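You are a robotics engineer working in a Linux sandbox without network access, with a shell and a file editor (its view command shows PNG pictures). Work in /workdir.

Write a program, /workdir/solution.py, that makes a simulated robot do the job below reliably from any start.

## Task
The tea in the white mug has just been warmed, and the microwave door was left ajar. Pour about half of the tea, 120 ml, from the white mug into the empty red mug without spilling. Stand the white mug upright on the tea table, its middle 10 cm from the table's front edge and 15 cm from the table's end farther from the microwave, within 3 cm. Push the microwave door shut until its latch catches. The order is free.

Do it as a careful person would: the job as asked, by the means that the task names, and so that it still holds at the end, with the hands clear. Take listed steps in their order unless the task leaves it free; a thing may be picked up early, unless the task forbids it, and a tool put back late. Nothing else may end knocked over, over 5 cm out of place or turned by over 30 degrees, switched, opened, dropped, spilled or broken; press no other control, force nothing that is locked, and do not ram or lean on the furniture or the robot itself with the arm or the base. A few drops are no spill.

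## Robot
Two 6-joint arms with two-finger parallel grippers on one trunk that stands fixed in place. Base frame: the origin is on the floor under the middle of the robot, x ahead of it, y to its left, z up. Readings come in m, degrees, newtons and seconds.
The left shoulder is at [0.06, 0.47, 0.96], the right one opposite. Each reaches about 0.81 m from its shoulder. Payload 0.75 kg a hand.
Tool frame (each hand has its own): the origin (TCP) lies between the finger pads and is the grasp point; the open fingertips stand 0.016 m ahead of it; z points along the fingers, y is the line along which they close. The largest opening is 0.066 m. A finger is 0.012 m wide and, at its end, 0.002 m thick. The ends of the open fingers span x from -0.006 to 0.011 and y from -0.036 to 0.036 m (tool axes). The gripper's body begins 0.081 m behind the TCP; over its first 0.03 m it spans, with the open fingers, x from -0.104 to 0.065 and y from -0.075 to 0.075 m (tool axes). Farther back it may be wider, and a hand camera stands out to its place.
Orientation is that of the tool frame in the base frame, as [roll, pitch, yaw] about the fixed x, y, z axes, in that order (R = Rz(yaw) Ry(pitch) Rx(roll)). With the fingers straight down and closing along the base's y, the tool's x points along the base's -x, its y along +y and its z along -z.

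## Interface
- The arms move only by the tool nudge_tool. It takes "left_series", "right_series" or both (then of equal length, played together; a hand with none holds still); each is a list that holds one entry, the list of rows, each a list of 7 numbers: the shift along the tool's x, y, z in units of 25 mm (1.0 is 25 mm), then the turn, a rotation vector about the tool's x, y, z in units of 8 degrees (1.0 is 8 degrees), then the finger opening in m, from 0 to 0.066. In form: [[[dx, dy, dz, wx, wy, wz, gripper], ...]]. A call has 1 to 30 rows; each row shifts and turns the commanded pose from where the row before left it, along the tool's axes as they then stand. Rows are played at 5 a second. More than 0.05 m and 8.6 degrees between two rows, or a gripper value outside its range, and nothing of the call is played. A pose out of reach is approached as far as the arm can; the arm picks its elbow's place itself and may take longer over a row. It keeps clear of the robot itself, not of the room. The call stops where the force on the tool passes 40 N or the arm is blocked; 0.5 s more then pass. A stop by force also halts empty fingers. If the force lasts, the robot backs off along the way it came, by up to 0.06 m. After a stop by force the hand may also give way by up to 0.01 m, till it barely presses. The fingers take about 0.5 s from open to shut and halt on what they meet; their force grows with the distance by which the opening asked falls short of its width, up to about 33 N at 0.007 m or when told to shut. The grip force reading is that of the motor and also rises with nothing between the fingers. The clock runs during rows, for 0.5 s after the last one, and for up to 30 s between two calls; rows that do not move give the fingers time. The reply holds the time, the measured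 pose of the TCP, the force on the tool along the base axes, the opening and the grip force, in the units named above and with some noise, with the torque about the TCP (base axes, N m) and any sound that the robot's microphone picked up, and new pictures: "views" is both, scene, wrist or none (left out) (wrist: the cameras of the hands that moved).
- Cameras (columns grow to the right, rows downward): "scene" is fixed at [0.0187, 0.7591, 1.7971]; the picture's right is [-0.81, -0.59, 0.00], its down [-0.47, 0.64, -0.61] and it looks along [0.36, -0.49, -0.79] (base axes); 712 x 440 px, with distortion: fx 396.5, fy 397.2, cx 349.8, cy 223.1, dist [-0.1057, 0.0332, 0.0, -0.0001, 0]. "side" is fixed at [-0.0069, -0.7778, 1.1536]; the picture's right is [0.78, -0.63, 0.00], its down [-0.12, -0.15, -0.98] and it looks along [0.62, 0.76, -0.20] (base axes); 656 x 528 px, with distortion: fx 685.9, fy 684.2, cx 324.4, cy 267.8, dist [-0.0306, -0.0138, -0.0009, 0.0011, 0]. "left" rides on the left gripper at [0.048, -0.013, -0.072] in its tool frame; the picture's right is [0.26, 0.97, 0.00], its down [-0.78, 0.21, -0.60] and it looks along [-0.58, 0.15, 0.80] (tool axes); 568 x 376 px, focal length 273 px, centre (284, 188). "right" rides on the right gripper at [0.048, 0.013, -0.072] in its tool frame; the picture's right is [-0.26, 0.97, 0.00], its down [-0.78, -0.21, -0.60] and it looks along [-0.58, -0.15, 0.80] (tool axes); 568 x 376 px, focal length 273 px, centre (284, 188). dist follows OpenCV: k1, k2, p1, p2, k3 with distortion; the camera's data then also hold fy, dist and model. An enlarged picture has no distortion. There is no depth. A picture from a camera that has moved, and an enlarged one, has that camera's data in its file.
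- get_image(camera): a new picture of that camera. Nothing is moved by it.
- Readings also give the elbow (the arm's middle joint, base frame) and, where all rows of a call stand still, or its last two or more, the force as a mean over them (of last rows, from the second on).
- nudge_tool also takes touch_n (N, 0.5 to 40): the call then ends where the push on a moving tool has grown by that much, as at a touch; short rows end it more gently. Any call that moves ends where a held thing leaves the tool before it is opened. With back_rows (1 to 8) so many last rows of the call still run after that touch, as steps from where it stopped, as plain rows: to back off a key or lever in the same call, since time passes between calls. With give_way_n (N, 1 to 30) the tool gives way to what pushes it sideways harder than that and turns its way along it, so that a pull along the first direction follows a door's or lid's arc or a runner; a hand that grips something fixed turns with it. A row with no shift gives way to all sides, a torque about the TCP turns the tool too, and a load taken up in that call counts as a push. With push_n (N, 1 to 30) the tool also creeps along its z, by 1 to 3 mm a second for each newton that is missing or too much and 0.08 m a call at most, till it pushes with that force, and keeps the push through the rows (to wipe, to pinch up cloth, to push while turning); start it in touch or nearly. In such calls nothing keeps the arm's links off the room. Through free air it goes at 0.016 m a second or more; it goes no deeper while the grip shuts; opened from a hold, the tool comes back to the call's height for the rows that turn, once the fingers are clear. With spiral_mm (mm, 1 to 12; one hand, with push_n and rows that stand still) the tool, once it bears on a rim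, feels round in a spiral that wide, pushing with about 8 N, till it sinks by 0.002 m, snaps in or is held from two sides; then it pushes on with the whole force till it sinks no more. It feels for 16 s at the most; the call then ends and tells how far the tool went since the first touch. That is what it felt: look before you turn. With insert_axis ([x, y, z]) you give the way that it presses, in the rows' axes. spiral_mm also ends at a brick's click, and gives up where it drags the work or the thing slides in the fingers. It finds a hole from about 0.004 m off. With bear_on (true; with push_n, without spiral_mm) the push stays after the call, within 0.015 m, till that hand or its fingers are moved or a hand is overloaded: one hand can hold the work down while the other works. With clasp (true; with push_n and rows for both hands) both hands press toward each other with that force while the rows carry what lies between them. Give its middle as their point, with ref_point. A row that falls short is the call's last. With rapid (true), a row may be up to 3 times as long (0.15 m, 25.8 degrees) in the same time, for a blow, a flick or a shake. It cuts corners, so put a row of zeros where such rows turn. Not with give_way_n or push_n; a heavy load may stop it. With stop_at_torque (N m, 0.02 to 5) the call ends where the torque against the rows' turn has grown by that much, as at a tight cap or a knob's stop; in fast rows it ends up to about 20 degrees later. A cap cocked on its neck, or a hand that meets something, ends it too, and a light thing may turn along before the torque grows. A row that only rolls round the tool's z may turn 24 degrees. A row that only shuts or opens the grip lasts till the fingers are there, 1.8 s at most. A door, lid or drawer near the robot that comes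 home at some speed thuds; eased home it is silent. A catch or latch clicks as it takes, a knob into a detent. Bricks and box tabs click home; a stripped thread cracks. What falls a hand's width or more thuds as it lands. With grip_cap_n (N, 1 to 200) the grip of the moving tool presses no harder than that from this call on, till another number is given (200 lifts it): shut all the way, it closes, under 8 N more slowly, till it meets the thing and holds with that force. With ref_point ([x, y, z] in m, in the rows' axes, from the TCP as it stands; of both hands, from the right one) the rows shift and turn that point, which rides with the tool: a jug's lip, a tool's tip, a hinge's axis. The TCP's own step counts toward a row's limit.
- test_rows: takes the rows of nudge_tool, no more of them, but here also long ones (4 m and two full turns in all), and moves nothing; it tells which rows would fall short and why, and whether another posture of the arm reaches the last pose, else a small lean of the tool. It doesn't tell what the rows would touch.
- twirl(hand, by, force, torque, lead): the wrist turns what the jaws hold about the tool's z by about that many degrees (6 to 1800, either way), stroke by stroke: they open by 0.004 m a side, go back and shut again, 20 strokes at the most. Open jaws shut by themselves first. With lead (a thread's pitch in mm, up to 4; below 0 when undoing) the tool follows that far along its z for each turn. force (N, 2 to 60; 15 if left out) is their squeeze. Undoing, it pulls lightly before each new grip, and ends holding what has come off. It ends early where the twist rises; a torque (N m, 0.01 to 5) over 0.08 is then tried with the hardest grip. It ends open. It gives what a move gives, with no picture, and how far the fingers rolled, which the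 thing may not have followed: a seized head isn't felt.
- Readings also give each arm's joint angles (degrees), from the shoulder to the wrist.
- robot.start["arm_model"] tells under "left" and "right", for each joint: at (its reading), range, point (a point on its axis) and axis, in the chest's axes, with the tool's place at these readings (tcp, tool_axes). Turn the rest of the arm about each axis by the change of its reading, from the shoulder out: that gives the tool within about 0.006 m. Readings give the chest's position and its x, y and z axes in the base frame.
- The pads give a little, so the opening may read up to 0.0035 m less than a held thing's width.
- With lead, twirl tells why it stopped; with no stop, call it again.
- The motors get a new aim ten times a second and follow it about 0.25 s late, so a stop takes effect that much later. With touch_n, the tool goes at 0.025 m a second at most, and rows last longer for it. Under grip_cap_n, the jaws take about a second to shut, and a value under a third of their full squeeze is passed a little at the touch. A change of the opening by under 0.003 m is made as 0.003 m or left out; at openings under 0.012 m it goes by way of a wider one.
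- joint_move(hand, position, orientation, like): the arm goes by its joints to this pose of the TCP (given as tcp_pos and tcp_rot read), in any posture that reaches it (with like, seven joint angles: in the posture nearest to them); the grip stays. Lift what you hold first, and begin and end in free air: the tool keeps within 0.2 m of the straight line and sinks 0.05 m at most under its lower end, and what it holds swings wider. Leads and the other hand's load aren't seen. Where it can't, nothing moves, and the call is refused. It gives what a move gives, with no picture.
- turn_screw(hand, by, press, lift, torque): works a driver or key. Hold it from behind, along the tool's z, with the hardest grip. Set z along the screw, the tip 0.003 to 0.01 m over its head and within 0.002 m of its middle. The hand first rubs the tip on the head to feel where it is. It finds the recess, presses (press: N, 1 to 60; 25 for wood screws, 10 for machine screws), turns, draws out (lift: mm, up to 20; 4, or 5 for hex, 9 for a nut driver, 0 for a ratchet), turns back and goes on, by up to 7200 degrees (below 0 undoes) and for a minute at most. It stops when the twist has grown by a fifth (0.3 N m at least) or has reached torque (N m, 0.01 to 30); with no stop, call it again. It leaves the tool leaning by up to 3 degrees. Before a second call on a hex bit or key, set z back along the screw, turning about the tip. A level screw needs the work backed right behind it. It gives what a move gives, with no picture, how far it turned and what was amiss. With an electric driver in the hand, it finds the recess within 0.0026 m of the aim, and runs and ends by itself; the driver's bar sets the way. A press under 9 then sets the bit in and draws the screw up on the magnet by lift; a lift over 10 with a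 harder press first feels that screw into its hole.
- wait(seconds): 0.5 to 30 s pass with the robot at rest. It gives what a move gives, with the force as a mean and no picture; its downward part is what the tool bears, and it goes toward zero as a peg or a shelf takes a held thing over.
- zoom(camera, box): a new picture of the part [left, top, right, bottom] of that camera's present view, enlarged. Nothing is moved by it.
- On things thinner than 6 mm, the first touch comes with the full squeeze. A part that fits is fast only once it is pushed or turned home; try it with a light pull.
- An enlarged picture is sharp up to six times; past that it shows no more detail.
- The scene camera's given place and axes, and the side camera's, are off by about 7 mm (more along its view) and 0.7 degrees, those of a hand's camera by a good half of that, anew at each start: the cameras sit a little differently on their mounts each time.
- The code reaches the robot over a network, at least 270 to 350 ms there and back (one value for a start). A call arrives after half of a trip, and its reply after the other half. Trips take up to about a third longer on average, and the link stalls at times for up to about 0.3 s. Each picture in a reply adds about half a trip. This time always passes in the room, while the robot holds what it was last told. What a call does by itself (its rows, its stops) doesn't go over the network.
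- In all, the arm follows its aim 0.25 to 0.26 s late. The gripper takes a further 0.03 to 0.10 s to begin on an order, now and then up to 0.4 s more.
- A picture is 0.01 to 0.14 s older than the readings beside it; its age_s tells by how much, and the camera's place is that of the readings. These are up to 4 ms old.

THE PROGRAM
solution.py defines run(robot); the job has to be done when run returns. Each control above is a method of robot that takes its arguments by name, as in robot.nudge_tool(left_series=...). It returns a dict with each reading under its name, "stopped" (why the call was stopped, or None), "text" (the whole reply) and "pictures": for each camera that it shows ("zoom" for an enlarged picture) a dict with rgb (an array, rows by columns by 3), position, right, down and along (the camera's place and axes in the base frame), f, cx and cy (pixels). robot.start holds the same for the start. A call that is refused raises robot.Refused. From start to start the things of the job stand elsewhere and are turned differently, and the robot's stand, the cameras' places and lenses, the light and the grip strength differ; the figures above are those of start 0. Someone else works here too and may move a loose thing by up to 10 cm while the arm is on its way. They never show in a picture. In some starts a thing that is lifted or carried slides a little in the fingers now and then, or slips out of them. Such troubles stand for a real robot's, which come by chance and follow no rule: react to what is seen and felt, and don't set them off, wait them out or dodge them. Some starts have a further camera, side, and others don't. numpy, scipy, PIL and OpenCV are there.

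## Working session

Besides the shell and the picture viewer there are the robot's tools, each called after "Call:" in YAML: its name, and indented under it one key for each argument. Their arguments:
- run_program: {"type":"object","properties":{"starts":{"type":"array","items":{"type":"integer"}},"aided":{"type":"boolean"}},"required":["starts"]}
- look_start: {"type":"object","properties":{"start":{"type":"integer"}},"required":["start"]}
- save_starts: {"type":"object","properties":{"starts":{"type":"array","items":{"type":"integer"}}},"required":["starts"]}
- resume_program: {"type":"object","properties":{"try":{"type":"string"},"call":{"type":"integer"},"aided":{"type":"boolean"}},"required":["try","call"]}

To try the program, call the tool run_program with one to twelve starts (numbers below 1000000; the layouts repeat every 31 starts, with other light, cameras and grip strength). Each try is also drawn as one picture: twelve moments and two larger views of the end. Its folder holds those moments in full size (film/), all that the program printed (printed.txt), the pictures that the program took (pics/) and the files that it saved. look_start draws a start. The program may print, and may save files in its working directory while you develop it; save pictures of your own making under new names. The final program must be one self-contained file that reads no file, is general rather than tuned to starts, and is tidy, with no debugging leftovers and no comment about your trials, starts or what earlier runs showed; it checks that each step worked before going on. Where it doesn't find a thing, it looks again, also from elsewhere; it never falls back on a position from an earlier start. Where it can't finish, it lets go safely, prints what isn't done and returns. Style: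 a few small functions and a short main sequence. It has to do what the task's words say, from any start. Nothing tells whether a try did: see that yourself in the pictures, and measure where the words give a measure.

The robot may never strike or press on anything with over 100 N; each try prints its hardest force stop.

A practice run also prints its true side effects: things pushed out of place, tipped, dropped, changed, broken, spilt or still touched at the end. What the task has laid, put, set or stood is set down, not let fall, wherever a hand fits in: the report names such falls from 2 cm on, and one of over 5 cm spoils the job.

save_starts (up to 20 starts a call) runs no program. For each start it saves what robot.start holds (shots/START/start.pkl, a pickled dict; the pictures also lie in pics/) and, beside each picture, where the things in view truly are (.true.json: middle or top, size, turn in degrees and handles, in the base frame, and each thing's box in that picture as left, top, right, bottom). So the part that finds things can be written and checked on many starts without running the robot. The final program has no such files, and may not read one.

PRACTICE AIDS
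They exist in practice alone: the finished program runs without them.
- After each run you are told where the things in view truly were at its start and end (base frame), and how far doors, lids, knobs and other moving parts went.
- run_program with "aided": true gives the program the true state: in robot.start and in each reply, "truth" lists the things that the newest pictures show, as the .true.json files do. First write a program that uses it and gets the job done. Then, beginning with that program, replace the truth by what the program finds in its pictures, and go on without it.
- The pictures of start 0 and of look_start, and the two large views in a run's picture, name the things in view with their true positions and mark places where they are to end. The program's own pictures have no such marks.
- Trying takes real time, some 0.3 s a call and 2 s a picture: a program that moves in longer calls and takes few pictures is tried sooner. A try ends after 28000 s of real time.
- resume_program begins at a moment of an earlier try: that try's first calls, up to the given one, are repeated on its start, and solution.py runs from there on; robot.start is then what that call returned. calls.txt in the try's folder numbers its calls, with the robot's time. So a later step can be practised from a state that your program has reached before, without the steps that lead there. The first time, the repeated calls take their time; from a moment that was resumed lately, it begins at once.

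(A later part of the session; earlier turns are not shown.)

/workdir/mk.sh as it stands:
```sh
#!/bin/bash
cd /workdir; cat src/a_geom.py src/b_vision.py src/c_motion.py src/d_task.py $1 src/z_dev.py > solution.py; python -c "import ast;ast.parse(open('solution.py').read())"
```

```bash
cd /workdir && cat src/c_motion.py; cat src/z_dev.py
```

```text
# ---------------------------------------------------------------- moving and looking

REST = {"left": [0.38, 0.30, 1.12], "right": [0.33, -0.27, 1.10]}


def play(lever, loaded):
    """By how much each joint's command leads its reading while it moves down, and up, its scale."""
    down = [-0.25, -1.0 - lever * (2.2 + 2.2 * loaded), -0.75 - 0.45 * loaded, -0.25, -0.25, -0.25]
    up = [0.25, -0.2 - lever * loaded, -0.05 - 0.3 * loaded, 0.25, 0.25, 0.25]
    return np.array([down, up])


class Rig:
    """The robot, steered by the hands' estimated true poses."""

    def __init__(self, robot):
        self.robot, self.world = robot, World(robot.start)
        self.gap = {side: OPEN for side in REST}
        self.lead = {side: play(0.3, False).mean(0) for side in REST}
        self.joints = {side: arm.home for side, arm in self.world.arms.items()}
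        self.heard, self.holding, self.lean = "", False, 0
        self.read(robot.start)

    def read(self, reply):
        self.reply, self.heard = reply, self.heard + str(reply.get("heard") or "")
        self.holding = self.holding and self.gap["left"] == 0 and reply["left_finger_gap"] > HANDLE_GAP[0]
        before, self.joints = self.joints, {side: np.array(reply[side + "_joint angles"])[Arm.MOVING] for side in REST}
        for side in REST:
            self.world.travelled[side] += np.abs(self.joints[side] - before[side]).max()

    def tool(self, side):
        return self.world.tool(side, self.joints)

    def place(self, name):
        return self.world.place(name, self.joints)

    def posture(self, side, goal, joints):
        """Joint readings near `joints` at which the hand is truly at `goal`, or None."""
        offsets = self.world.mean[SLOTS[side]]
        found = self.world.arms[side].solve(goal, joints + offsets)
        return None if found is None else found - offsets

    def route(self, side, goals, pace=0.028, swing=6.0):
        """Joint readings along straight lines through the goals, or None if the arm cannot follow them."""
        pose, path = self.tool(side), [self.joints[side]]
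        for goal in goals:
            length = max(np.linalg.norm((goal - pose)[:3, 3]) / pace, np.linalg.norm(rotation_of(invert(pose) @ goal)) / swing)
            for share in np.linspace(0, 1, int(length) + 2)[1:]:
                path.append(self.posture(side, between(pose, goal, share), path[-1]))
                if path[-1] is None or np.abs(path[-1] - path[-2]).max() > 25:
                    return None
            pose = goal
        return path

    def follow(self, side, path, **options):
        """Plays up to 30 steps of a path, taking up the joints' play where they turn back; tells if all ran."""
        arm, lead, rows = self.world.arms[side], self.lead[side], []
        for here, there in zip(path, path[1:]):
            bounds = play(abs(np.degrees(arm.jacobian(there)[2, 1])), self.holding and side == "left")
            after = lead + np.clip(np.clip(lead + 4 * (there - here), *bounds) - lead, -1.4, 1.4)
            step, lead = invert(arm.tool(here + lead)) @ arm.tool(there + after), after
            rows.append(np.r_[step[:3, 3] / 0.025, rotation_of(step) / 8, self.gap[side]].tolist())
        expected = self.joints[side] + path[-1] - path[0]
        self.read(self.robot.nudge_tool(**{side + "_series": [rows]}, **options))
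        self.lead[side] = np.clip(0 if self.reply["stopped"] else lead + expected - self.joints[side], *bounds)
        return not self.reply["stopped"]

    def move(self, side, *goals, pace=0.028, swing=6.0, **options):
        path = self.route(side, goals, pace, swing)
        if path is None:
            raise Trouble(f"the {side} arm cannot reach where it has to go")
        done = all(self.follow(side, path[i:i + 31], **options) for i in range(0, len(path) - 1, 30))
        note("move", side, goals[-1], self)  # DEV
        return done

    def stairs(self, side, goal):
        """The way to a goal; on a long arm shoulder and elbow take turns on it, the rising one first.

        Where these two work against each other, their friction reads as a force that stops the arm.
        """
        path, arm, start = self.route(side, [goal]), self.world.arms[side], self.tool(side)
        if path is None:
            return [goal]
        here, there, rise = path[0], path[-1], np.array([0, -1, -1, 0, 0, 0])
        shoulder, elbow = (there - here)[1:3]
        straightest, hoisting = min(here[2], there[2]), self.holding and side == "left" and elbow > 0
        long = straightest < 58 or hoisting and (straightest < 88 or self.overhung(side, start))
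        if not long or shoulder * elbow > -0.06:
            return [goal]
        corner = np.where(rise, np.minimum(here, there), (here + there) / 2)
        count, poses = 2 + int(np.abs(there - here)[1:3].max() / 4), []
        postures = np.r_[np.linspace(here, corner, count) + rise, np.linspace(corner, there, count)]
        for posture, share in zip(postures, np.linspace(0, 1, 2 * count)):
            pose, turned = between(start, goal, share), self.world.tool(side, {side: posture})
            poses.append(shift(apply(turned, arm.wrist) - apply(pose, arm.wrist)) @ pose)
        note("text", "  stairs", here.round(), there.round(), bool(self.route(side, poses)))  # DEV
        return poses if self.route(side, poses) else [goal]

    def overhung(self, side, pose):
        """Whether a hand at this pose is so far out that the shoulder may be too weak to lift its load."""
        return np.hypot(*(pose[:3, 3] - self.world.arms[side].points[1])[:2]) > 0.62

    def bearable(self, side, goal):
        """The goal, moved outwards as far as spares an overhung shoulder from rising."""
        outward = unit((goal[:3, 3] - self.world.arms[side].points[1]) * [1, 1, 0])
        while self.overhung(side, goal) and self.overhung(side, self.tool(side)):
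            posture = self.posture(side, goal, self.joints[side])
            if posture is None or posture[1] >= self.joints[side][1]:
                break
            goal = shift(0.001 * outward) @ goal
        return goal

    def go(self, side, goal, within=0.01, sparing=False, **speed):
        """Moves to a goal and corrects until the hand is near enough."""
        for _ in range(4):
            target = self.bearable(side, goal) if sparing else goal
            free = self.move(side, *self.stairs(side, target), **speed)
            if np.linalg.norm((self.tool(side) - target)[:3, 3]) < within and free:
                return
        if not free:
            raise Trouble(f"the {side} arm was stopped: {self.reply['stopped']}")

    def fingers(self, side, gap):
        self.gap[side] = gap
        self.follow(side, [self.joints[side]] * 6)
        return self.reply[side + "_finger_gap"]

    def wait(self, seconds):
        self.read(self.robot.wait(seconds=seconds))

    def postures(self, side, goal, bend):
        """The postures that reach a goal with the wrist bent to the side of `bend`, the easiest first."""
        seeds = [np.array([-30 if side == "right" else 0, 20, 90, twist, 60 * bend, roll]) * [-1, 1, 1, 1, 1, 1]
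                 for twist in (-120, 0, 120) for roll in (-120, 0, 120)]
        found = [self.posture(side, goal, seed) for seed in seeds]
        return sorted((q for q in found if q is not None and q[4] * bend > 0), key=lambda q: np.abs(q[3:]).max())

    def turn_over(self, side, posture):
        """Goes by the joints to another posture, in two legs so that each stays near its straight line."""
        for joints in (0.35 * self.joints[side] + 0.65 * posture, posture):
            pose = self.world.arms[side].tool(joints)
            angles = Rotation.from_matrix(pose[:3, :3]).as_euler("xyz", degrees=True)
            self.read(self.robot.joint_move(hand=side, position=pose[:3, 3].tolist(), orientation=angles.tolist(),
                                            like=np.insert(joints, 2, 0).tolist()))

    def travel(self, side, goal, bend=1):
        """Brings an empty hand to a goal, turning it over at its resting place where need be; tells if it could."""
        if self.joints[side][4] * bend < 0 or self.route(side, [goal]) is None:
            turned = shift(REST[side] - goal[:3, 3]) @ goal
            choices = self.postures(side, goal, bend)
            posture = self.posture(side, turned, choices[0]) if choices else None
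            if posture is None:
                return False
            self.go(side, shift(REST[side] - self.tool(side)[:3, 3]) @ self.tool(side), within=0.03)
            self.turn_over(side, posture)
            if self.route(side, [goal]) is None:
                return False
        self.go(side, goal, within=0.02)
        return True

    def watching(self, side, target, heading, elevation, distance, roll=0, row=110):
        """The tool pose whose camera sees `target` from that bearing, mid-picture in that row."""
        mount = self.world.mounts[side]
        ray = mount[:3, :3] @ unit(np.array([0, (row - 188) / 273, 1]))
        level = turn(unit(np.cross(ray, Z)) * np.degrees(np.arccos(ray[2])))
        return aim(target, heading, elevation, roll) @ shift(-distance * Z) @ level @ shift(-mount[:3, 3])

    def look(self, side, point=None, radius=0.07):
        """A new view of a wrist camera, enlarged round a point if one is given and in the picture."""
        if point is not None:
            x, y, depth = apply(invert(self.world.camera(side, self.joints)), point)
            picture = self.robot.start["pictures"][side]
            size = np.array(picture["rgb"].shape[1::-1])
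            half = size * min(0.5, picture["f"] * radius / max(depth, 0.01) / size[1])
            middle = np.clip(size / 2 + picture["f"] * np.array([x, y]) / max(depth, 0.01), half, size - half)
            box = np.r_[middle - half, middle + half].astype(int).tolist()
            return self.world.view(self.robot.zoom(camera=side, box=box)["pictures"]["zoom"], side, self.joints)
        return self.world.view(self.robot.get_image(camera=side)["pictures"][side], side, self.joints)



# ---------------- development wrapper
import pickle, time, traceback
np.set_printoptions(precision=4, suppress=True, linewidth=200)
LOG, NOTES, COUNT = [], [], [0]
class Logged:
    def __init__(s, robot): s.r, s.start, s.Refused = robot, robot.start, robot.Refused
    def __getattr__(s, name):
        def call(**kw):
            out = getattr(s.r, name)(**kw); LOG.append((name, kw, out)); return out
        return call
def say(*a): NOTES.append(f"[{len(LOG)}] " + " ".join(f"{x:.4g}" if isinstance(x, float) else str(x) for x in a))
def note(kind, *a):
    if kind == "text": say(*a)
    elif kind == "move":
        side, goal, rig = a; t = rig.tool(side)
        say("  mv", side[0], "t", rig.reply["time"], goal[:3, 3].round(3), "err", ((t - goal)[:3, 3] * 1000).round(1), rotation_of(t @ invert(goal)).round(1), "q", rig.joints[side].round(), "F", rig.reply[side + "_force"], rig.reply[side + "_finger_gap"], rig.reply["stopped"] or "")
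    elif kind == "match":
        name, view, in_view, on_edges, w, state = a
        lab = f"{COUNT[0]} {name} {in_view:.2f} {on_edges:.2f}"
        say("match", lab, numbers_of(w.place(name, view.joints, state)) if name in SLOTS else state[SLOTS[view.side + " camera"]], state[SLOTS["held"]] if name == "held" else "")
        im = (cv2.cvtColor(view.lab, cv2.COLOR_Lab2RGB)[:, :, ::-1] * 255).clip(0, 255).astype(np.uint8)
        im = cv2.resize(im, None, fx=2, fy=2); m = cv2.resize(view.covered, None, fx=2, fy=2) > 0; im[m] = (im[m] * 0.8 + [40, 0, 0]).clip(0, 255)
        for u in view.lay(w.outlines[name], w.relative(view, name, state))[1]:
            if np.abs(u).max() < 3000: cv2.circle(im, tuple(np.round(u * 2 + .5).astype(int)), 2, (255, 0, 255), -1)
        cv2.putText(im, lab, (10, 740), 0, 1.2, (0, 0, 0), 7); cv2.putText(im, lab, (10, 740), 0, 1.2, (255, 255, 255), 2)
        cv2.imwrite(f"ov{COUNT[0]:03d}.jpg", im); COUNT[0] += 1
    elif kind == "level":
        name, view, level, step, heights, tone = a
        say("level", COUNT[0], name, level * 1000, "step", float(step))
        im = (cv2.cvtColor(view.lab, cv2.COLOR_Lab2RGB)[:, :, ::-1] * 255).clip(0, 255).astype(np.uint8); im = cv2.resize(im, None, fx=2, fy=2)
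        t = cv2.resize((np.nan_to_num(tone[::-1], nan=-30) * 2 + 60).clip(0, 255).astype(np.uint8), (96, 752)); im[:, :96] = t[..., None]
        v = int(752 * (heights[-1] - level) / (heights[-1] - heights[0])); cv2.line(im, (80, v), (120, v), (255, 0, 255), 2)
        cv2.putText(im, f"{COUNT[0]} {name} {level*1000:.1f}", (110, 740), 0, 1.2, (255, 255, 255), 2)
        cv2.imwrite(f"ov{COUNT[0]:03d}.jpg", im); COUNT[0] += 1
_run = run
def run(robot):
    try: _run(Logged(robot))
    except Exception:
        say(traceback.format_exc()); print(traceback.format_exc()[-200:])
    finally:
        open("notes.txt", "w").write("\n".join(NOTES) + "\n"); pickle.dump((robot.start, LOG), open("log.pkl", "wb"))
```

```bash
cd /workdir && cat src/d_task.py; cat h.sh; cat g.sh; cat edlib.py; cat drip.py
```

```text
# ---------------------------------------------------------------- the door

def measure_table(rig):
    """Finds each camera's fingers, and the table's front edge and free end."""
    world = rig.world
    world.assume("table", [0.48, 0.45, TABLE_TOP, 0, 0, 0], [0.05, 0.08, 0, 0, 0, 2])
    for side in REST:
        world.match(View(rig.robot.start["pictures"][side], side, rig.joints), "fingers", 15)
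    found = 0
    for position, heading in (([0.36, 0.40, 1.08], 0), ([0.46, 0.40, 1.06], -65), ([0.36, 0.50, 1.05], -20),
                              ([0.38, 0.30, 1.08], 10)):
        if rig.travel("left", aim(position, heading, 90)):
            found += world.match(rig.look("left"), "table", 100, 0.2)
        if found >= 2 and world.spread[SLOTS["table"], SLOTS["table"]][1, 1] < 0.02 ** 2:
            return
    raise Trouble("the table's corner was not found")


def door_angle(rig):
    """The angle by which the door stands open."""
    world = rig.world
    for along, heading in ((-0.62, 15), (-0.55, 30), (-0.7, 0)):
        target = apply(rig.place("table"), [0.12, along, 0])
        if rig.travel("right", rig.watching("right", target, heading, 58, 0.38, row=130)):
            view = rig.look("right")
            world.match(view, "table", 60, 0.15)
            if world.match(view, "door", 60, 0.5):
                return (world.mean[SLOTS["table"]] - world.mean[SLOTS["door"]])[5]
    raise Trouble("the microwave's door was not found")


def push_door(rig, angle):
    """Pushes the door along its arc with shut fingers, at the end in small steps; tells if the latch clicked."""
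    def pushing(opening, standoff=0.0):
        return rig.place("door") @ turn(Z * (angle - opening)) @ aim([-0.017 - standoff, -0.21, 0.205], 8, 12)

    rig.fingers("right", 0.0)
    if not rig.travel("right", shift(0.03 * Z) @ pushing(angle + 3, 0.08)):
        raise Trouble("the door is out of reach")
    rig.go("right", pushing(angle + 3, 0.03))
    rig.heard = ""
    rig.move("right", *(pushing(opening) for opening in np.linspace(max(angle, 9), 9, 3)), pace=0.006)
    for opening in np.arange(8, -7, -0.8):
        if "click" in rig.heard or rig.reply["right_force"][0] < -28 or not rig.move("right", pushing(opening), pace=0.003):
            break
        note("text", "  push", opening, rig.tool("right")[:3, 3], rig.reply["right_force"], rig.heard)  # DEV
    rig.move("right", pushing(0, 0.15))
    rig.fingers("right", OPEN)
    return "click" in rig.heard


def shut_door(rig):
    world = rig.world
    ajar = rig.place("table") @ shift([0.2, -0.38, 0]) @ turn(Z * -20)
    world.assume("door", numbers_of(ajar), [0.03, 0.04, 0, 0, 0, 8])
    angle = door_angle(rig)
    for _ in range(3):
        clicked = push_door(rig, angle)
        world.mean[SLOTS["door"]][5] += angle
        world.loosen("door", [0, 0, 0, 0, 0, 4])
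        angle = door_angle(rig)
        note("text", "door after", angle, clicked)  # DEV
        if clicked and angle < 4:
            return
    raise Trouble("the latch did not catch")


# ---------------------------------------------------------------- finding and taking the mugs

def search(rig, side, name, stations, *bearing):
    """Looks for a mug from one station along the table after another."""
    for along in stations:
        if rig.travel(side, rig.watching(side, apply(rig.place("table"), [0.1, along, 0.05]), *bearing)):
            view = rig.look(side)
            rig.world.match(view, "table", 30, 0.15)
            if rig.world.find_mug(view, name):
                return True
    return False


def watch_red(rig):
    """Finds the red mug and stations the right hand where its camera will see the pouring."""
    for bearing in (60, 45, 75):
        if search(rig, "right", "red", (-0.42, -0.55, -0.3), bearing, 52, 0.38, 160, 215):
            target = apply(rig.place("red"), 0.11 * Z) - 0.03 * X
            poses = [rig.watching("right", target, heading, 55, 0.36, 160, 230) for heading in (85, 75, 65, 55)]
            rig.go("right", next((pose for pose in poses if rig.route("right", [pose])), rig.tool("right")), within=0.02)
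            view = rig.look("right")
            rig.world.match(view, "table", 15, 0.15)
            if rig.world.match(view, "red", 15):
                return
    raise Trouble("the red mug was not found")


def inspect_white(rig):
    """Finds the white mug and tells how many millilitres it holds."""
    for bearing in (-60, -45, -75):
        if search(rig, "left", "white", (-0.2, -0.08, -0.34, -0.45), bearing, 55, 0.33, 0, 130):
            middle = apply(rig.place("white"), 0.06 * Z)
            for elevation, distance, row in ((58, 0.28, 100), (48, 0.3, 110), (42, 0.34, 120)):
                if rig.travel("left", rig.watching("left", middle, bearing, elevation, distance, 0, row)):
                    break
            view = rig.look("left", middle, 0.08)
            rig.world.loosen("white", [0.005, 0.005, 0, 0, 0, 0])
            tea = rig.world.match(view, "white") and rig.world.find_handle(view) and rig.world.tea_in(view, "white")
            if tea:
                return tea
    raise Trouble("the white mug and its tea were not found")


def grasp_white(rig):
    """Passes one finger through the white mug's handle and shuts the hand, unless the mug has been moved."""
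    def approach(standoff):
        return rig.place("white") @ GRASP @ shift(-standoff * Z)

    if not rig.travel("left", shift(0.05 * Z) @ approach(0.16), -1):
        raise Trouble("the white mug's handle is out of reach")
    for lift, standoff in ((0.05, 0.16), (0, 0.13), (0, 0.065)):
        rig.go("left", shift(lift * Z) @ approach(standoff), within=0.005 + lift)
        rig.world.loosen("white", [0.015, 0.015, 0.002, 0, 0, 4])
        if not rig.world.match(rig.look("left"), "white"):
            return
    rig.fingers("left", 0.028)
    for standoff in (0.045, 0.028, 0.012, 0):
        rig.go("left", approach(standoff), within=0.002, pace=0.008)
    rig.holding = HANDLE_GAP[0] < rig.fingers("left", 0.0) < HANDLE_GAP[1]
    note("text", "gap", rig.reply["left_finger_gap"], rig.reply["left_grip_force"])  # DEV


def let_go(rig, side="left"):
    """Opens a hand, draws it back along its fingers and raises it."""
    pose = rig.tool(side)
    rig.fingers(side, max(0.026, rig.gap[side]))
    rig.move(side, pose @ shift(-0.06 * Z), pace=0.008)
    rig.fingers(side, OPEN)
    rig.move(side, shift(0.07 * Z) @ pose @ shift(-0.14 * Z))


def hold(rig):
    """The left hand's pose in the frame of the mug that it holds."""
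    if not rig.holding:
        raise Trouble("the white mug slipped out of the hand")
    return invert(rig.place("held")) @ rig.tool("left")


def carry(rig, pose, within=0.005, sparing=False):
    rig.go("left", pose @ hold(rig), within, sparing, pace=0.012, swing=3)


def rolled(rig, mug, tilts):
    """The poses at these tilts that the wrist's roll alone gives the mug; tilt 0 is a little back from upright."""
    grip, rolls = hold(rig), np.arange(100, -120, -2.0)
    reached = np.array([tilt_of(mug @ grip @ turn(Z * roll) @ invert(grip)) for roll in rolls])
    least = reached.argmin()
    chosen = np.interp(tilts, np.r_[0, reached[least:]], np.r_[rolls[least] + 5, rolls[least:]])
    return [mug @ grip @ turn(Z * roll) @ invert(grip) for roll in chosen]


def leaning(rig, place, height):
    """The mug's pose for carrying it above a place: it leans against the way it swings where a grip yields."""
    return rolled(rig, shift(height * Z) @ place @ turn(X * rig.lean) @ GRASP @ invert(hold(rig)), [0])[0]


def take_white(rig):
    """Lifts the white mug by its handle and tells how many millilitres it holds."""
    for _ in range(4):
        tea = inspect_white(rig)
        rig.lean = np.clip(tilt_for(tea) - 15, 0, LEAN)
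        grasp_white(rig)
        if rig.holding:
            rig.world.assume("held", [0.002, -0.004, 0, 1, -7, 10], [0.005, 0.006, 0.005, 3, 4, 7])
            rig.move("left", shift(0.015 * Z) @ rig.tool("left"), pace=0.003)
        for height in (0.04, CARRY_HEIGHT):
            if rig.holding:
                carry(rig, leaning(rig, rig.place("white"), height), within=0.02)
        if rig.holding:
            return tea
        let_go(rig)
    raise Trouble("the white mug could not be taken")


def check_held(rig, view=None):
    """Measures anew how the white mug sits in the fingers, also if it has slid in them; tells if it could."""
    view = view or rig.look("right", apply(rig.place("held"), 0.05 * Z), 0.1)
    rig.world.loosen("held", [0.002, 0.002, 0.002, 1.5, 2, 1.5])
    if rig.world.match(view, "held", 40, strict=0.68):
        return True
    rig.world.loosen("held", [0.005, 0.006, 0.007, 9, 6, 6])
    slides = [[0, 0, -0.0003 * swing, -swing, droop, 0] for swing in (0, 12, 24, 36) for droop in (0, -14)]
    return rig.world.match(view, "held", 40, guesses=slides)


# ---------------------------------------------------------------- pouring

def left_in_mug(tilt):
    """The millilitres that a mug holds at this tilt."""
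    x = np.linspace(-MUG_BORE, MUG_BORE, 201)
    depth = np.maximum(0, MUG_HEIGHT - MUG_FLOOR - (x + MUG_BORE) * np.tan(np.radians(tilt)))
    return 1e6 * (2 * np.sqrt(np.maximum(0, MUG_BORE ** 2 - x ** 2)) * depth).sum() * (x[1] - x[0])


def tilt_for(millilitres):
    tilts = np.arange(80, 0, -0.5)
    return np.interp(millilitres, [left_in_mug(tilt) for tilt in tilts], tilts)


def clearance(mug, points):
    """How far the nearest of these points is from a mug's body."""
    x, y, z = apply(invert(mug), points).T
    beside, beyond = np.hypot(x, y) - MUG_RADIUS, np.abs(z - MUG_HEIGHT / 2) - MUG_HEIGHT / 2
    return np.hypot(np.maximum(beside, 0), np.maximum(beyond, 0)).min()


def over_red(rig, heading, tilt, peak, gap):
    """The white mug's pose at this tilt, on the roll that brings its lip over the red mug and leaves that gap."""
    centre = apply(rig.place("red"), MUG_HEIGHT * Z)
    rings = ((MUG_RADIUS, 0), (0.062, -0.015), (0.072, -0.026))  # the rim, and wherever the handle may be
    red = centre + np.concatenate([arc(radius, height, 0, 2 * np.pi, 36)[:, 0] for radius, height in rings])
    stance = leaning(rig, turn(Z * heading), 0)
    wanted, flowing, *others = rolled(rig, stance, [tilt, peak - 4, *np.linspace(0, peak, 9)])
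    lip = apply(flowing, MUG_BORE * unit(flowing[2, :3] * [-1, -1, 0]) + MUG_HEIGHT * Z)
    offset = centre - lip - 0.002 * unit(flowing[:3, 2] * [1, 1, 0])
    while min(clearance(mug, red - offset) for mug in others) < gap:
        offset = offset + 0.001 * Z
    return shift(offset) @ wanted


def choose_heading(rig, peak):
    """The plainest heading of the hand from which it pours with the elbow and the wrist well bent."""
    def ease(heading):
        path = rig.route("left", [over_red(rig, heading, tilt, peak, 0.035) @ hold(rig) for tilt in (0, peak)])
        return min(0, path[-1][2] - 65, -20 - path[-1][4]) if path else -np.inf

    return max((168, 160, 176, 152), key=ease)


def line_up(rig, first, peak):
    """Lowers the white mug over the red one by sight and tilts it to `first`; tells if it got there."""
    heading = choose_heading(rig, peak)
    note('text', 'stance', heading)  # DEV
    for tilt, gap, short, enough in ((0, 0.035, 0.02, 0), (first, 0.024, 0.006, 0), (first, 0.012, 0, 0.0065),
                                     (first, 0.012, 0, 0.009), (first, 0.012, 0, 0.012)):
        within = max(gap / 4, 0.007 * rig.overhung("left", rig.tool("left")))  # an overhung arm sinks with each move
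        carry(rig, shift(short * Y) @ over_red(rig, heading, tilt, peak, gap), within, sparing=True)
        view = rig.look("right", apply(rig.place("held") + rig.place("red"), 0.06 * Z) / 2, 0.145)
        if not check_held(rig, view):
            return False
        view.cover(view.lay(body_outline, rig.world.relative(view, "held"))[1])
        rig.world.loosen("red", [0.003, 0.003, 0, 0, 0, 0])
        if not rig.world.match(view, "red", 20, 0.12):
            return False
        poured = rolled(rig, rig.place("held"), [peak])[0]
        miss = np.linalg.norm(apply(over_red(rig, heading, peak, peak, 0.012) - poured, MUG_HEIGHT * Z))
        note("text", "miss", apply(over_red(rig, heading, peak, peak, 0.012) - poured, MUG_HEIGHT * Z) * 1000)  # DEV
        if miss < enough:
            return True
    return False


def swing_in(rig):
    """Turns the left hand about its wrist towards the robot, which eases the shoulder's load."""
    wrist = apply(rig.tool("left"), rig.world.arms["left"].wrist)
    poses, joints = [rig.tool("left")], rig.joints["left"]
    while joints is not None and joints[4] > -99:
        poses.append(shift(wrist) @ turn(Z * -4) @ shift(-wrist) @ poses[-1])
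        joints = rig.posture("left", poses[-1], joints)
    rig.move("left", *poses[:-1])


def roll(rig, tilts, swing):
    rig.move("left", *(pose @ hold(rig) for pose in rolled(rig, rig.place("held"), tilts)), swing=swing)


def withdraw(rig):
    """Rolls the white mug back and carries it to above its spot."""
    roll(rig, [0], 4)
    if rig.overhung("left", rig.tool("left")):
        swing_in(rig)
    carry(rig, leaning(rig, spot(rig), CARRY_HEIGHT), within=0.02)


def pour(rig, tea, rest):
    """Tips the mug in one brisk stroke, since a trickle runs down its wall; tells if the red mug was there for it."""
    first, peak = tilt_for(tea) - 8, tilt_for(rest) + OVERTILT
    ready = line_up(rig, first, peak)
    if ready:
        note("text", "POUR", tea, first, peak, tilt_of(rig.place("held")))  # DEV
        roll(rig, np.r_[np.arange(peak, first, -3)[::-1], np.full(8, peak), np.arange(peak - 6, first, -6)], 8)
    withdraw(rig)
    return ready


def tea_in_red(rig):
    """The millilitres in the red mug."""
    for _ in range(2):
        view = rig.look("right", apply(rig.place("red"), 0.06 * Z))
        rig.world.loosen("red", [0.003, 0.003, 0, 0, 0, 0])
        tea = rig.world.match(view, "red", 15) and rig.world.tea_in(view, "red")
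        note("text", "RED", tea)  # DEV
        if tea:
            return tea
        watch_red(rig)
    raise Trouble("no tea is seen in the red mug")


def serve(rig):
    """Pours until the red mug is seen to hold its share."""
    watch_red(rig)
    tea = take_white(rig)
    rest = tea - WANTED_ML
    for _ in range(5):
        if pour(rig, tea, rest):
            missing = WANTED_ML - tea_in_red(rig)
            if missing < -20:
                raise Trouble(f"about {-missing:.0f} ml too much ran out")
            if missing < 14:
                return
            rest -= missing
        else:
            watch_red(rig)
            if not check_held(rig):
                set_down(rig, spot(rig))
                take_white(rig)
    raise Trouble("the red mug did not get its share")


# ---------------------------------------------------------------- standing the mug on its spot

def spot(rig):
    """The white mug's pose on its spot, with its handle towards the robot."""
    return rig.place("table") @ shift(SPOT) @ turn(Z * 180) @ shift(-MIDDLES.mean(0))


def lower(rig, place):
    """Lowers the white mug in small steps until the table bears it."""
    stalls, edge = 0, MUG_FOOT * np.sin(np.radians(tilt_of(place)))
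    for _ in range(14):
        height = rig.place("held")[2, 3] - TABLE_TOP
        free = rig.move("left", shift((height - 0.005) * Z) @ place @ hold(rig), pace=0.002)
        stalls = stalls + 1 if rig.place("held")[2, 3] - TABLE_TOP > height - 0.0012 else 0
        note("text", "  down", height, rig.place("held")[2, 3], rig.reply["left_force"])  # DEV
        if not free or stalls > (height > edge + 0.008) or height < edge - 0.008:
            return


def set_down(rig, place):
    """Stands the white mug at a place and lets go.

    A mug that has swung in the fingers lands on its foot's edge, so that the hand's camera stays off the table,
    and is then eased upright in a loose grip.
    """
    carry(rig, leaning(rig, place, 0.05))
    check_held(rig)
    swung = min(0, rig.world.mean[SLOTS["held"]][3] + 6)
    carry(rig, shift(0.03 * Z) @ place @ turn(X * swung))
    lower(rig, place @ turn(X * swung))
    if swung:
        rig.fingers("left", 0.016)
        rig.move("left", shift(0.7 * MUG_FOOT * np.radians(swung) * Z) @ rig.tool("left"), pace=0.002)
    rig.world.assume("white", numbers_of(place), [0.012, 0.012, 0, 0, 0, 8])
    let_go(rig)


def stand_white(rig):
    """Stands the white mug on its spot and measures where it has come to stand."""
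    for _ in range(3):
        if not rig.holding:
            take_white(rig)
        withdraw(rig)
        set_down(rig, spot(rig))
        rig.travel("left", rig.watching("left", apply(rig.place("table"), SPOT / 2), -20, 58, 0.36, 0, 110))
        view = rig.look("left")
        if not (rig.world.match(view, "table", 30, 0.15) and rig.world.match(view, "white", 40, 0.6)):
            inspect_white(rig)
        misses = apply(rig.place("white"), MIDDLES) - apply(rig.place("table"), SPOT)
        note("text", "placed", misses.mean(0))  # DEV
        if np.linalg.norm(misses, axis=1).max() < 0.024:
            return
    raise Trouble("the white mug does not stay on its spot")


# ---------------------------------------------------------------- the job

def free_hands(rig):
    """Opens and draws back any hand that a failed step has left shut without the mug."""
    for side in REST:
        if rig.gap[side] < OPEN and not (rig.holding and side == "left"):
            let_go(rig, side)


def put_back(rig):
    """Stands the white mug where it was taken from, if it is still in the hand."""
    if rig.holding:
        carry(rig, leaning(rig, rig.place("white"), CARRY_HEIGHT), within=0.02)
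        set_down(rig, rig.place("white"))


def attempt(rig, step, job):
    """Runs a step and tells if it worked; if not, says what is left undone."""
    try:
        step(rig)
        return True
    except (Trouble, rig.robot.Refused, np.linalg.LinAlgError) as trouble:
        print(f"Not done: {job}, because {trouble}.")
        say(traceback.format_exc())  # DEV
        return False


def run(robot):
    rig = Rig(robot)
    if not attempt(rig, measure_table, "any part of the job"):
        return
    for step, job in ((shut_door, "shutting the microwave"), (serve, "pouring the tea"),
                      (stand_white, "standing the white mug on its spot"), (put_back, "putting the white mug down")):
        if not attempt(rig, step, job):
            attempt(rig, free_hands, "freeing the hands")
#!/bin/bash
for f in /workdir/runs/$1_start*; do echo "$(basename $f | sed s/_start/:/) $(grep -hE '\] (miss|stance|RED|gap|placed|door after)|stopped|Trouble|Error|match [0-9]+ held' $f/notes.txt | sed -E 's/^\[[0-9]+\] //; s/  */ /g; s/\[ /[/g; s/ \]/]/g; s/^ *mv.*stopped.*/STOP/; s/^match [0-9]+ held [0-9.]+ ([0-9.]+) .*\] \[\S+ \S+ \S+ (-?[0-9]+)\S* \S+ (-?[0-9]+).*/h\1(\2,\3)/; /^(miss|door|RED)/s/\.[0-9]*//g; s/^miss //; s/^stance /s/; s/^door after/door/; s/^gap (\S+).*/g\1/; /^placed/s/ 0\. *\]/]/' | tr '\n' ' ' | cut -c1-${2:-330}) $(cat $f/printed.txt)"; done
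#!/bin/bash
# g.sh run-prefix : key notes of each start
for f in /workdir/runs/$1_start*; do echo "== $(basename $f)"; grep -E "${2:-POUR|RED|level|placed|door after|gap|match .* held|handle|stance|miss|stairs|stopped|Trouble|Error}" $f/notes.txt | cut -c1-170 | sed 's/  */ /g'; done
def sub(path, old, new):
    s=open(path).read(); assert s.count(old)==1,(path,old,s.count(old)); open(path,'w').write(s.replace(old,new))
def cut(path, start, end, new):
    s=open(path).read(); i=s.index(start); j=s.index(end,i); open(path,'w').write(s[:i]+new+s[j:])
a,b,c,d,z=('src/a_geom.py','src/b_vision.py','src/c_motion.py','src/d_task.py','src/z_dev.py')
import sys,glob,cv2,pickle,numpy as np
from mont import mont
ims=[];labs=[]
for p in sys.argv[1:]:
  for d in sorted(glob.glob(f'runs/{p}*')):
    st,L=pickle.load(open(d+'/log.pkl','rb'))
    z=[o for n,kw,o in L if n=='zoom' and kw['camera']=='right']
    im=cv2.imread(d+'/film.png')[600:,640:]
    hsv=cv2.cvtColor(im,cv2.COLOR_BGR2HSV); m=((hsv[...,0]<6)|(hsv[...,0]>174))&(hsv[...,1]>170)&(hsv[...,2]>90); m[:100]=0
    n,l,s,c=cv2.connectedComponentsWithStats(cv2.dilate(m.astype(np.uint8),np.ones((9,9))))
    if n<2: continue
    x,y=c[1+s[1:,4].argmax()].astype(int); im=cv2.copyMakeBorder(im,100,100,100,100,0)
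    ims.append(im[y+10:y+170,x+20:x+200]); labs.append(d[5:].replace('_start',' '))
mont(ims,'v/m.jpg',6,240,labs)
```

```bash
cd /workdir && cp -r src src_v3 && ./mk.sh && echo ok
```

```text
ok
```

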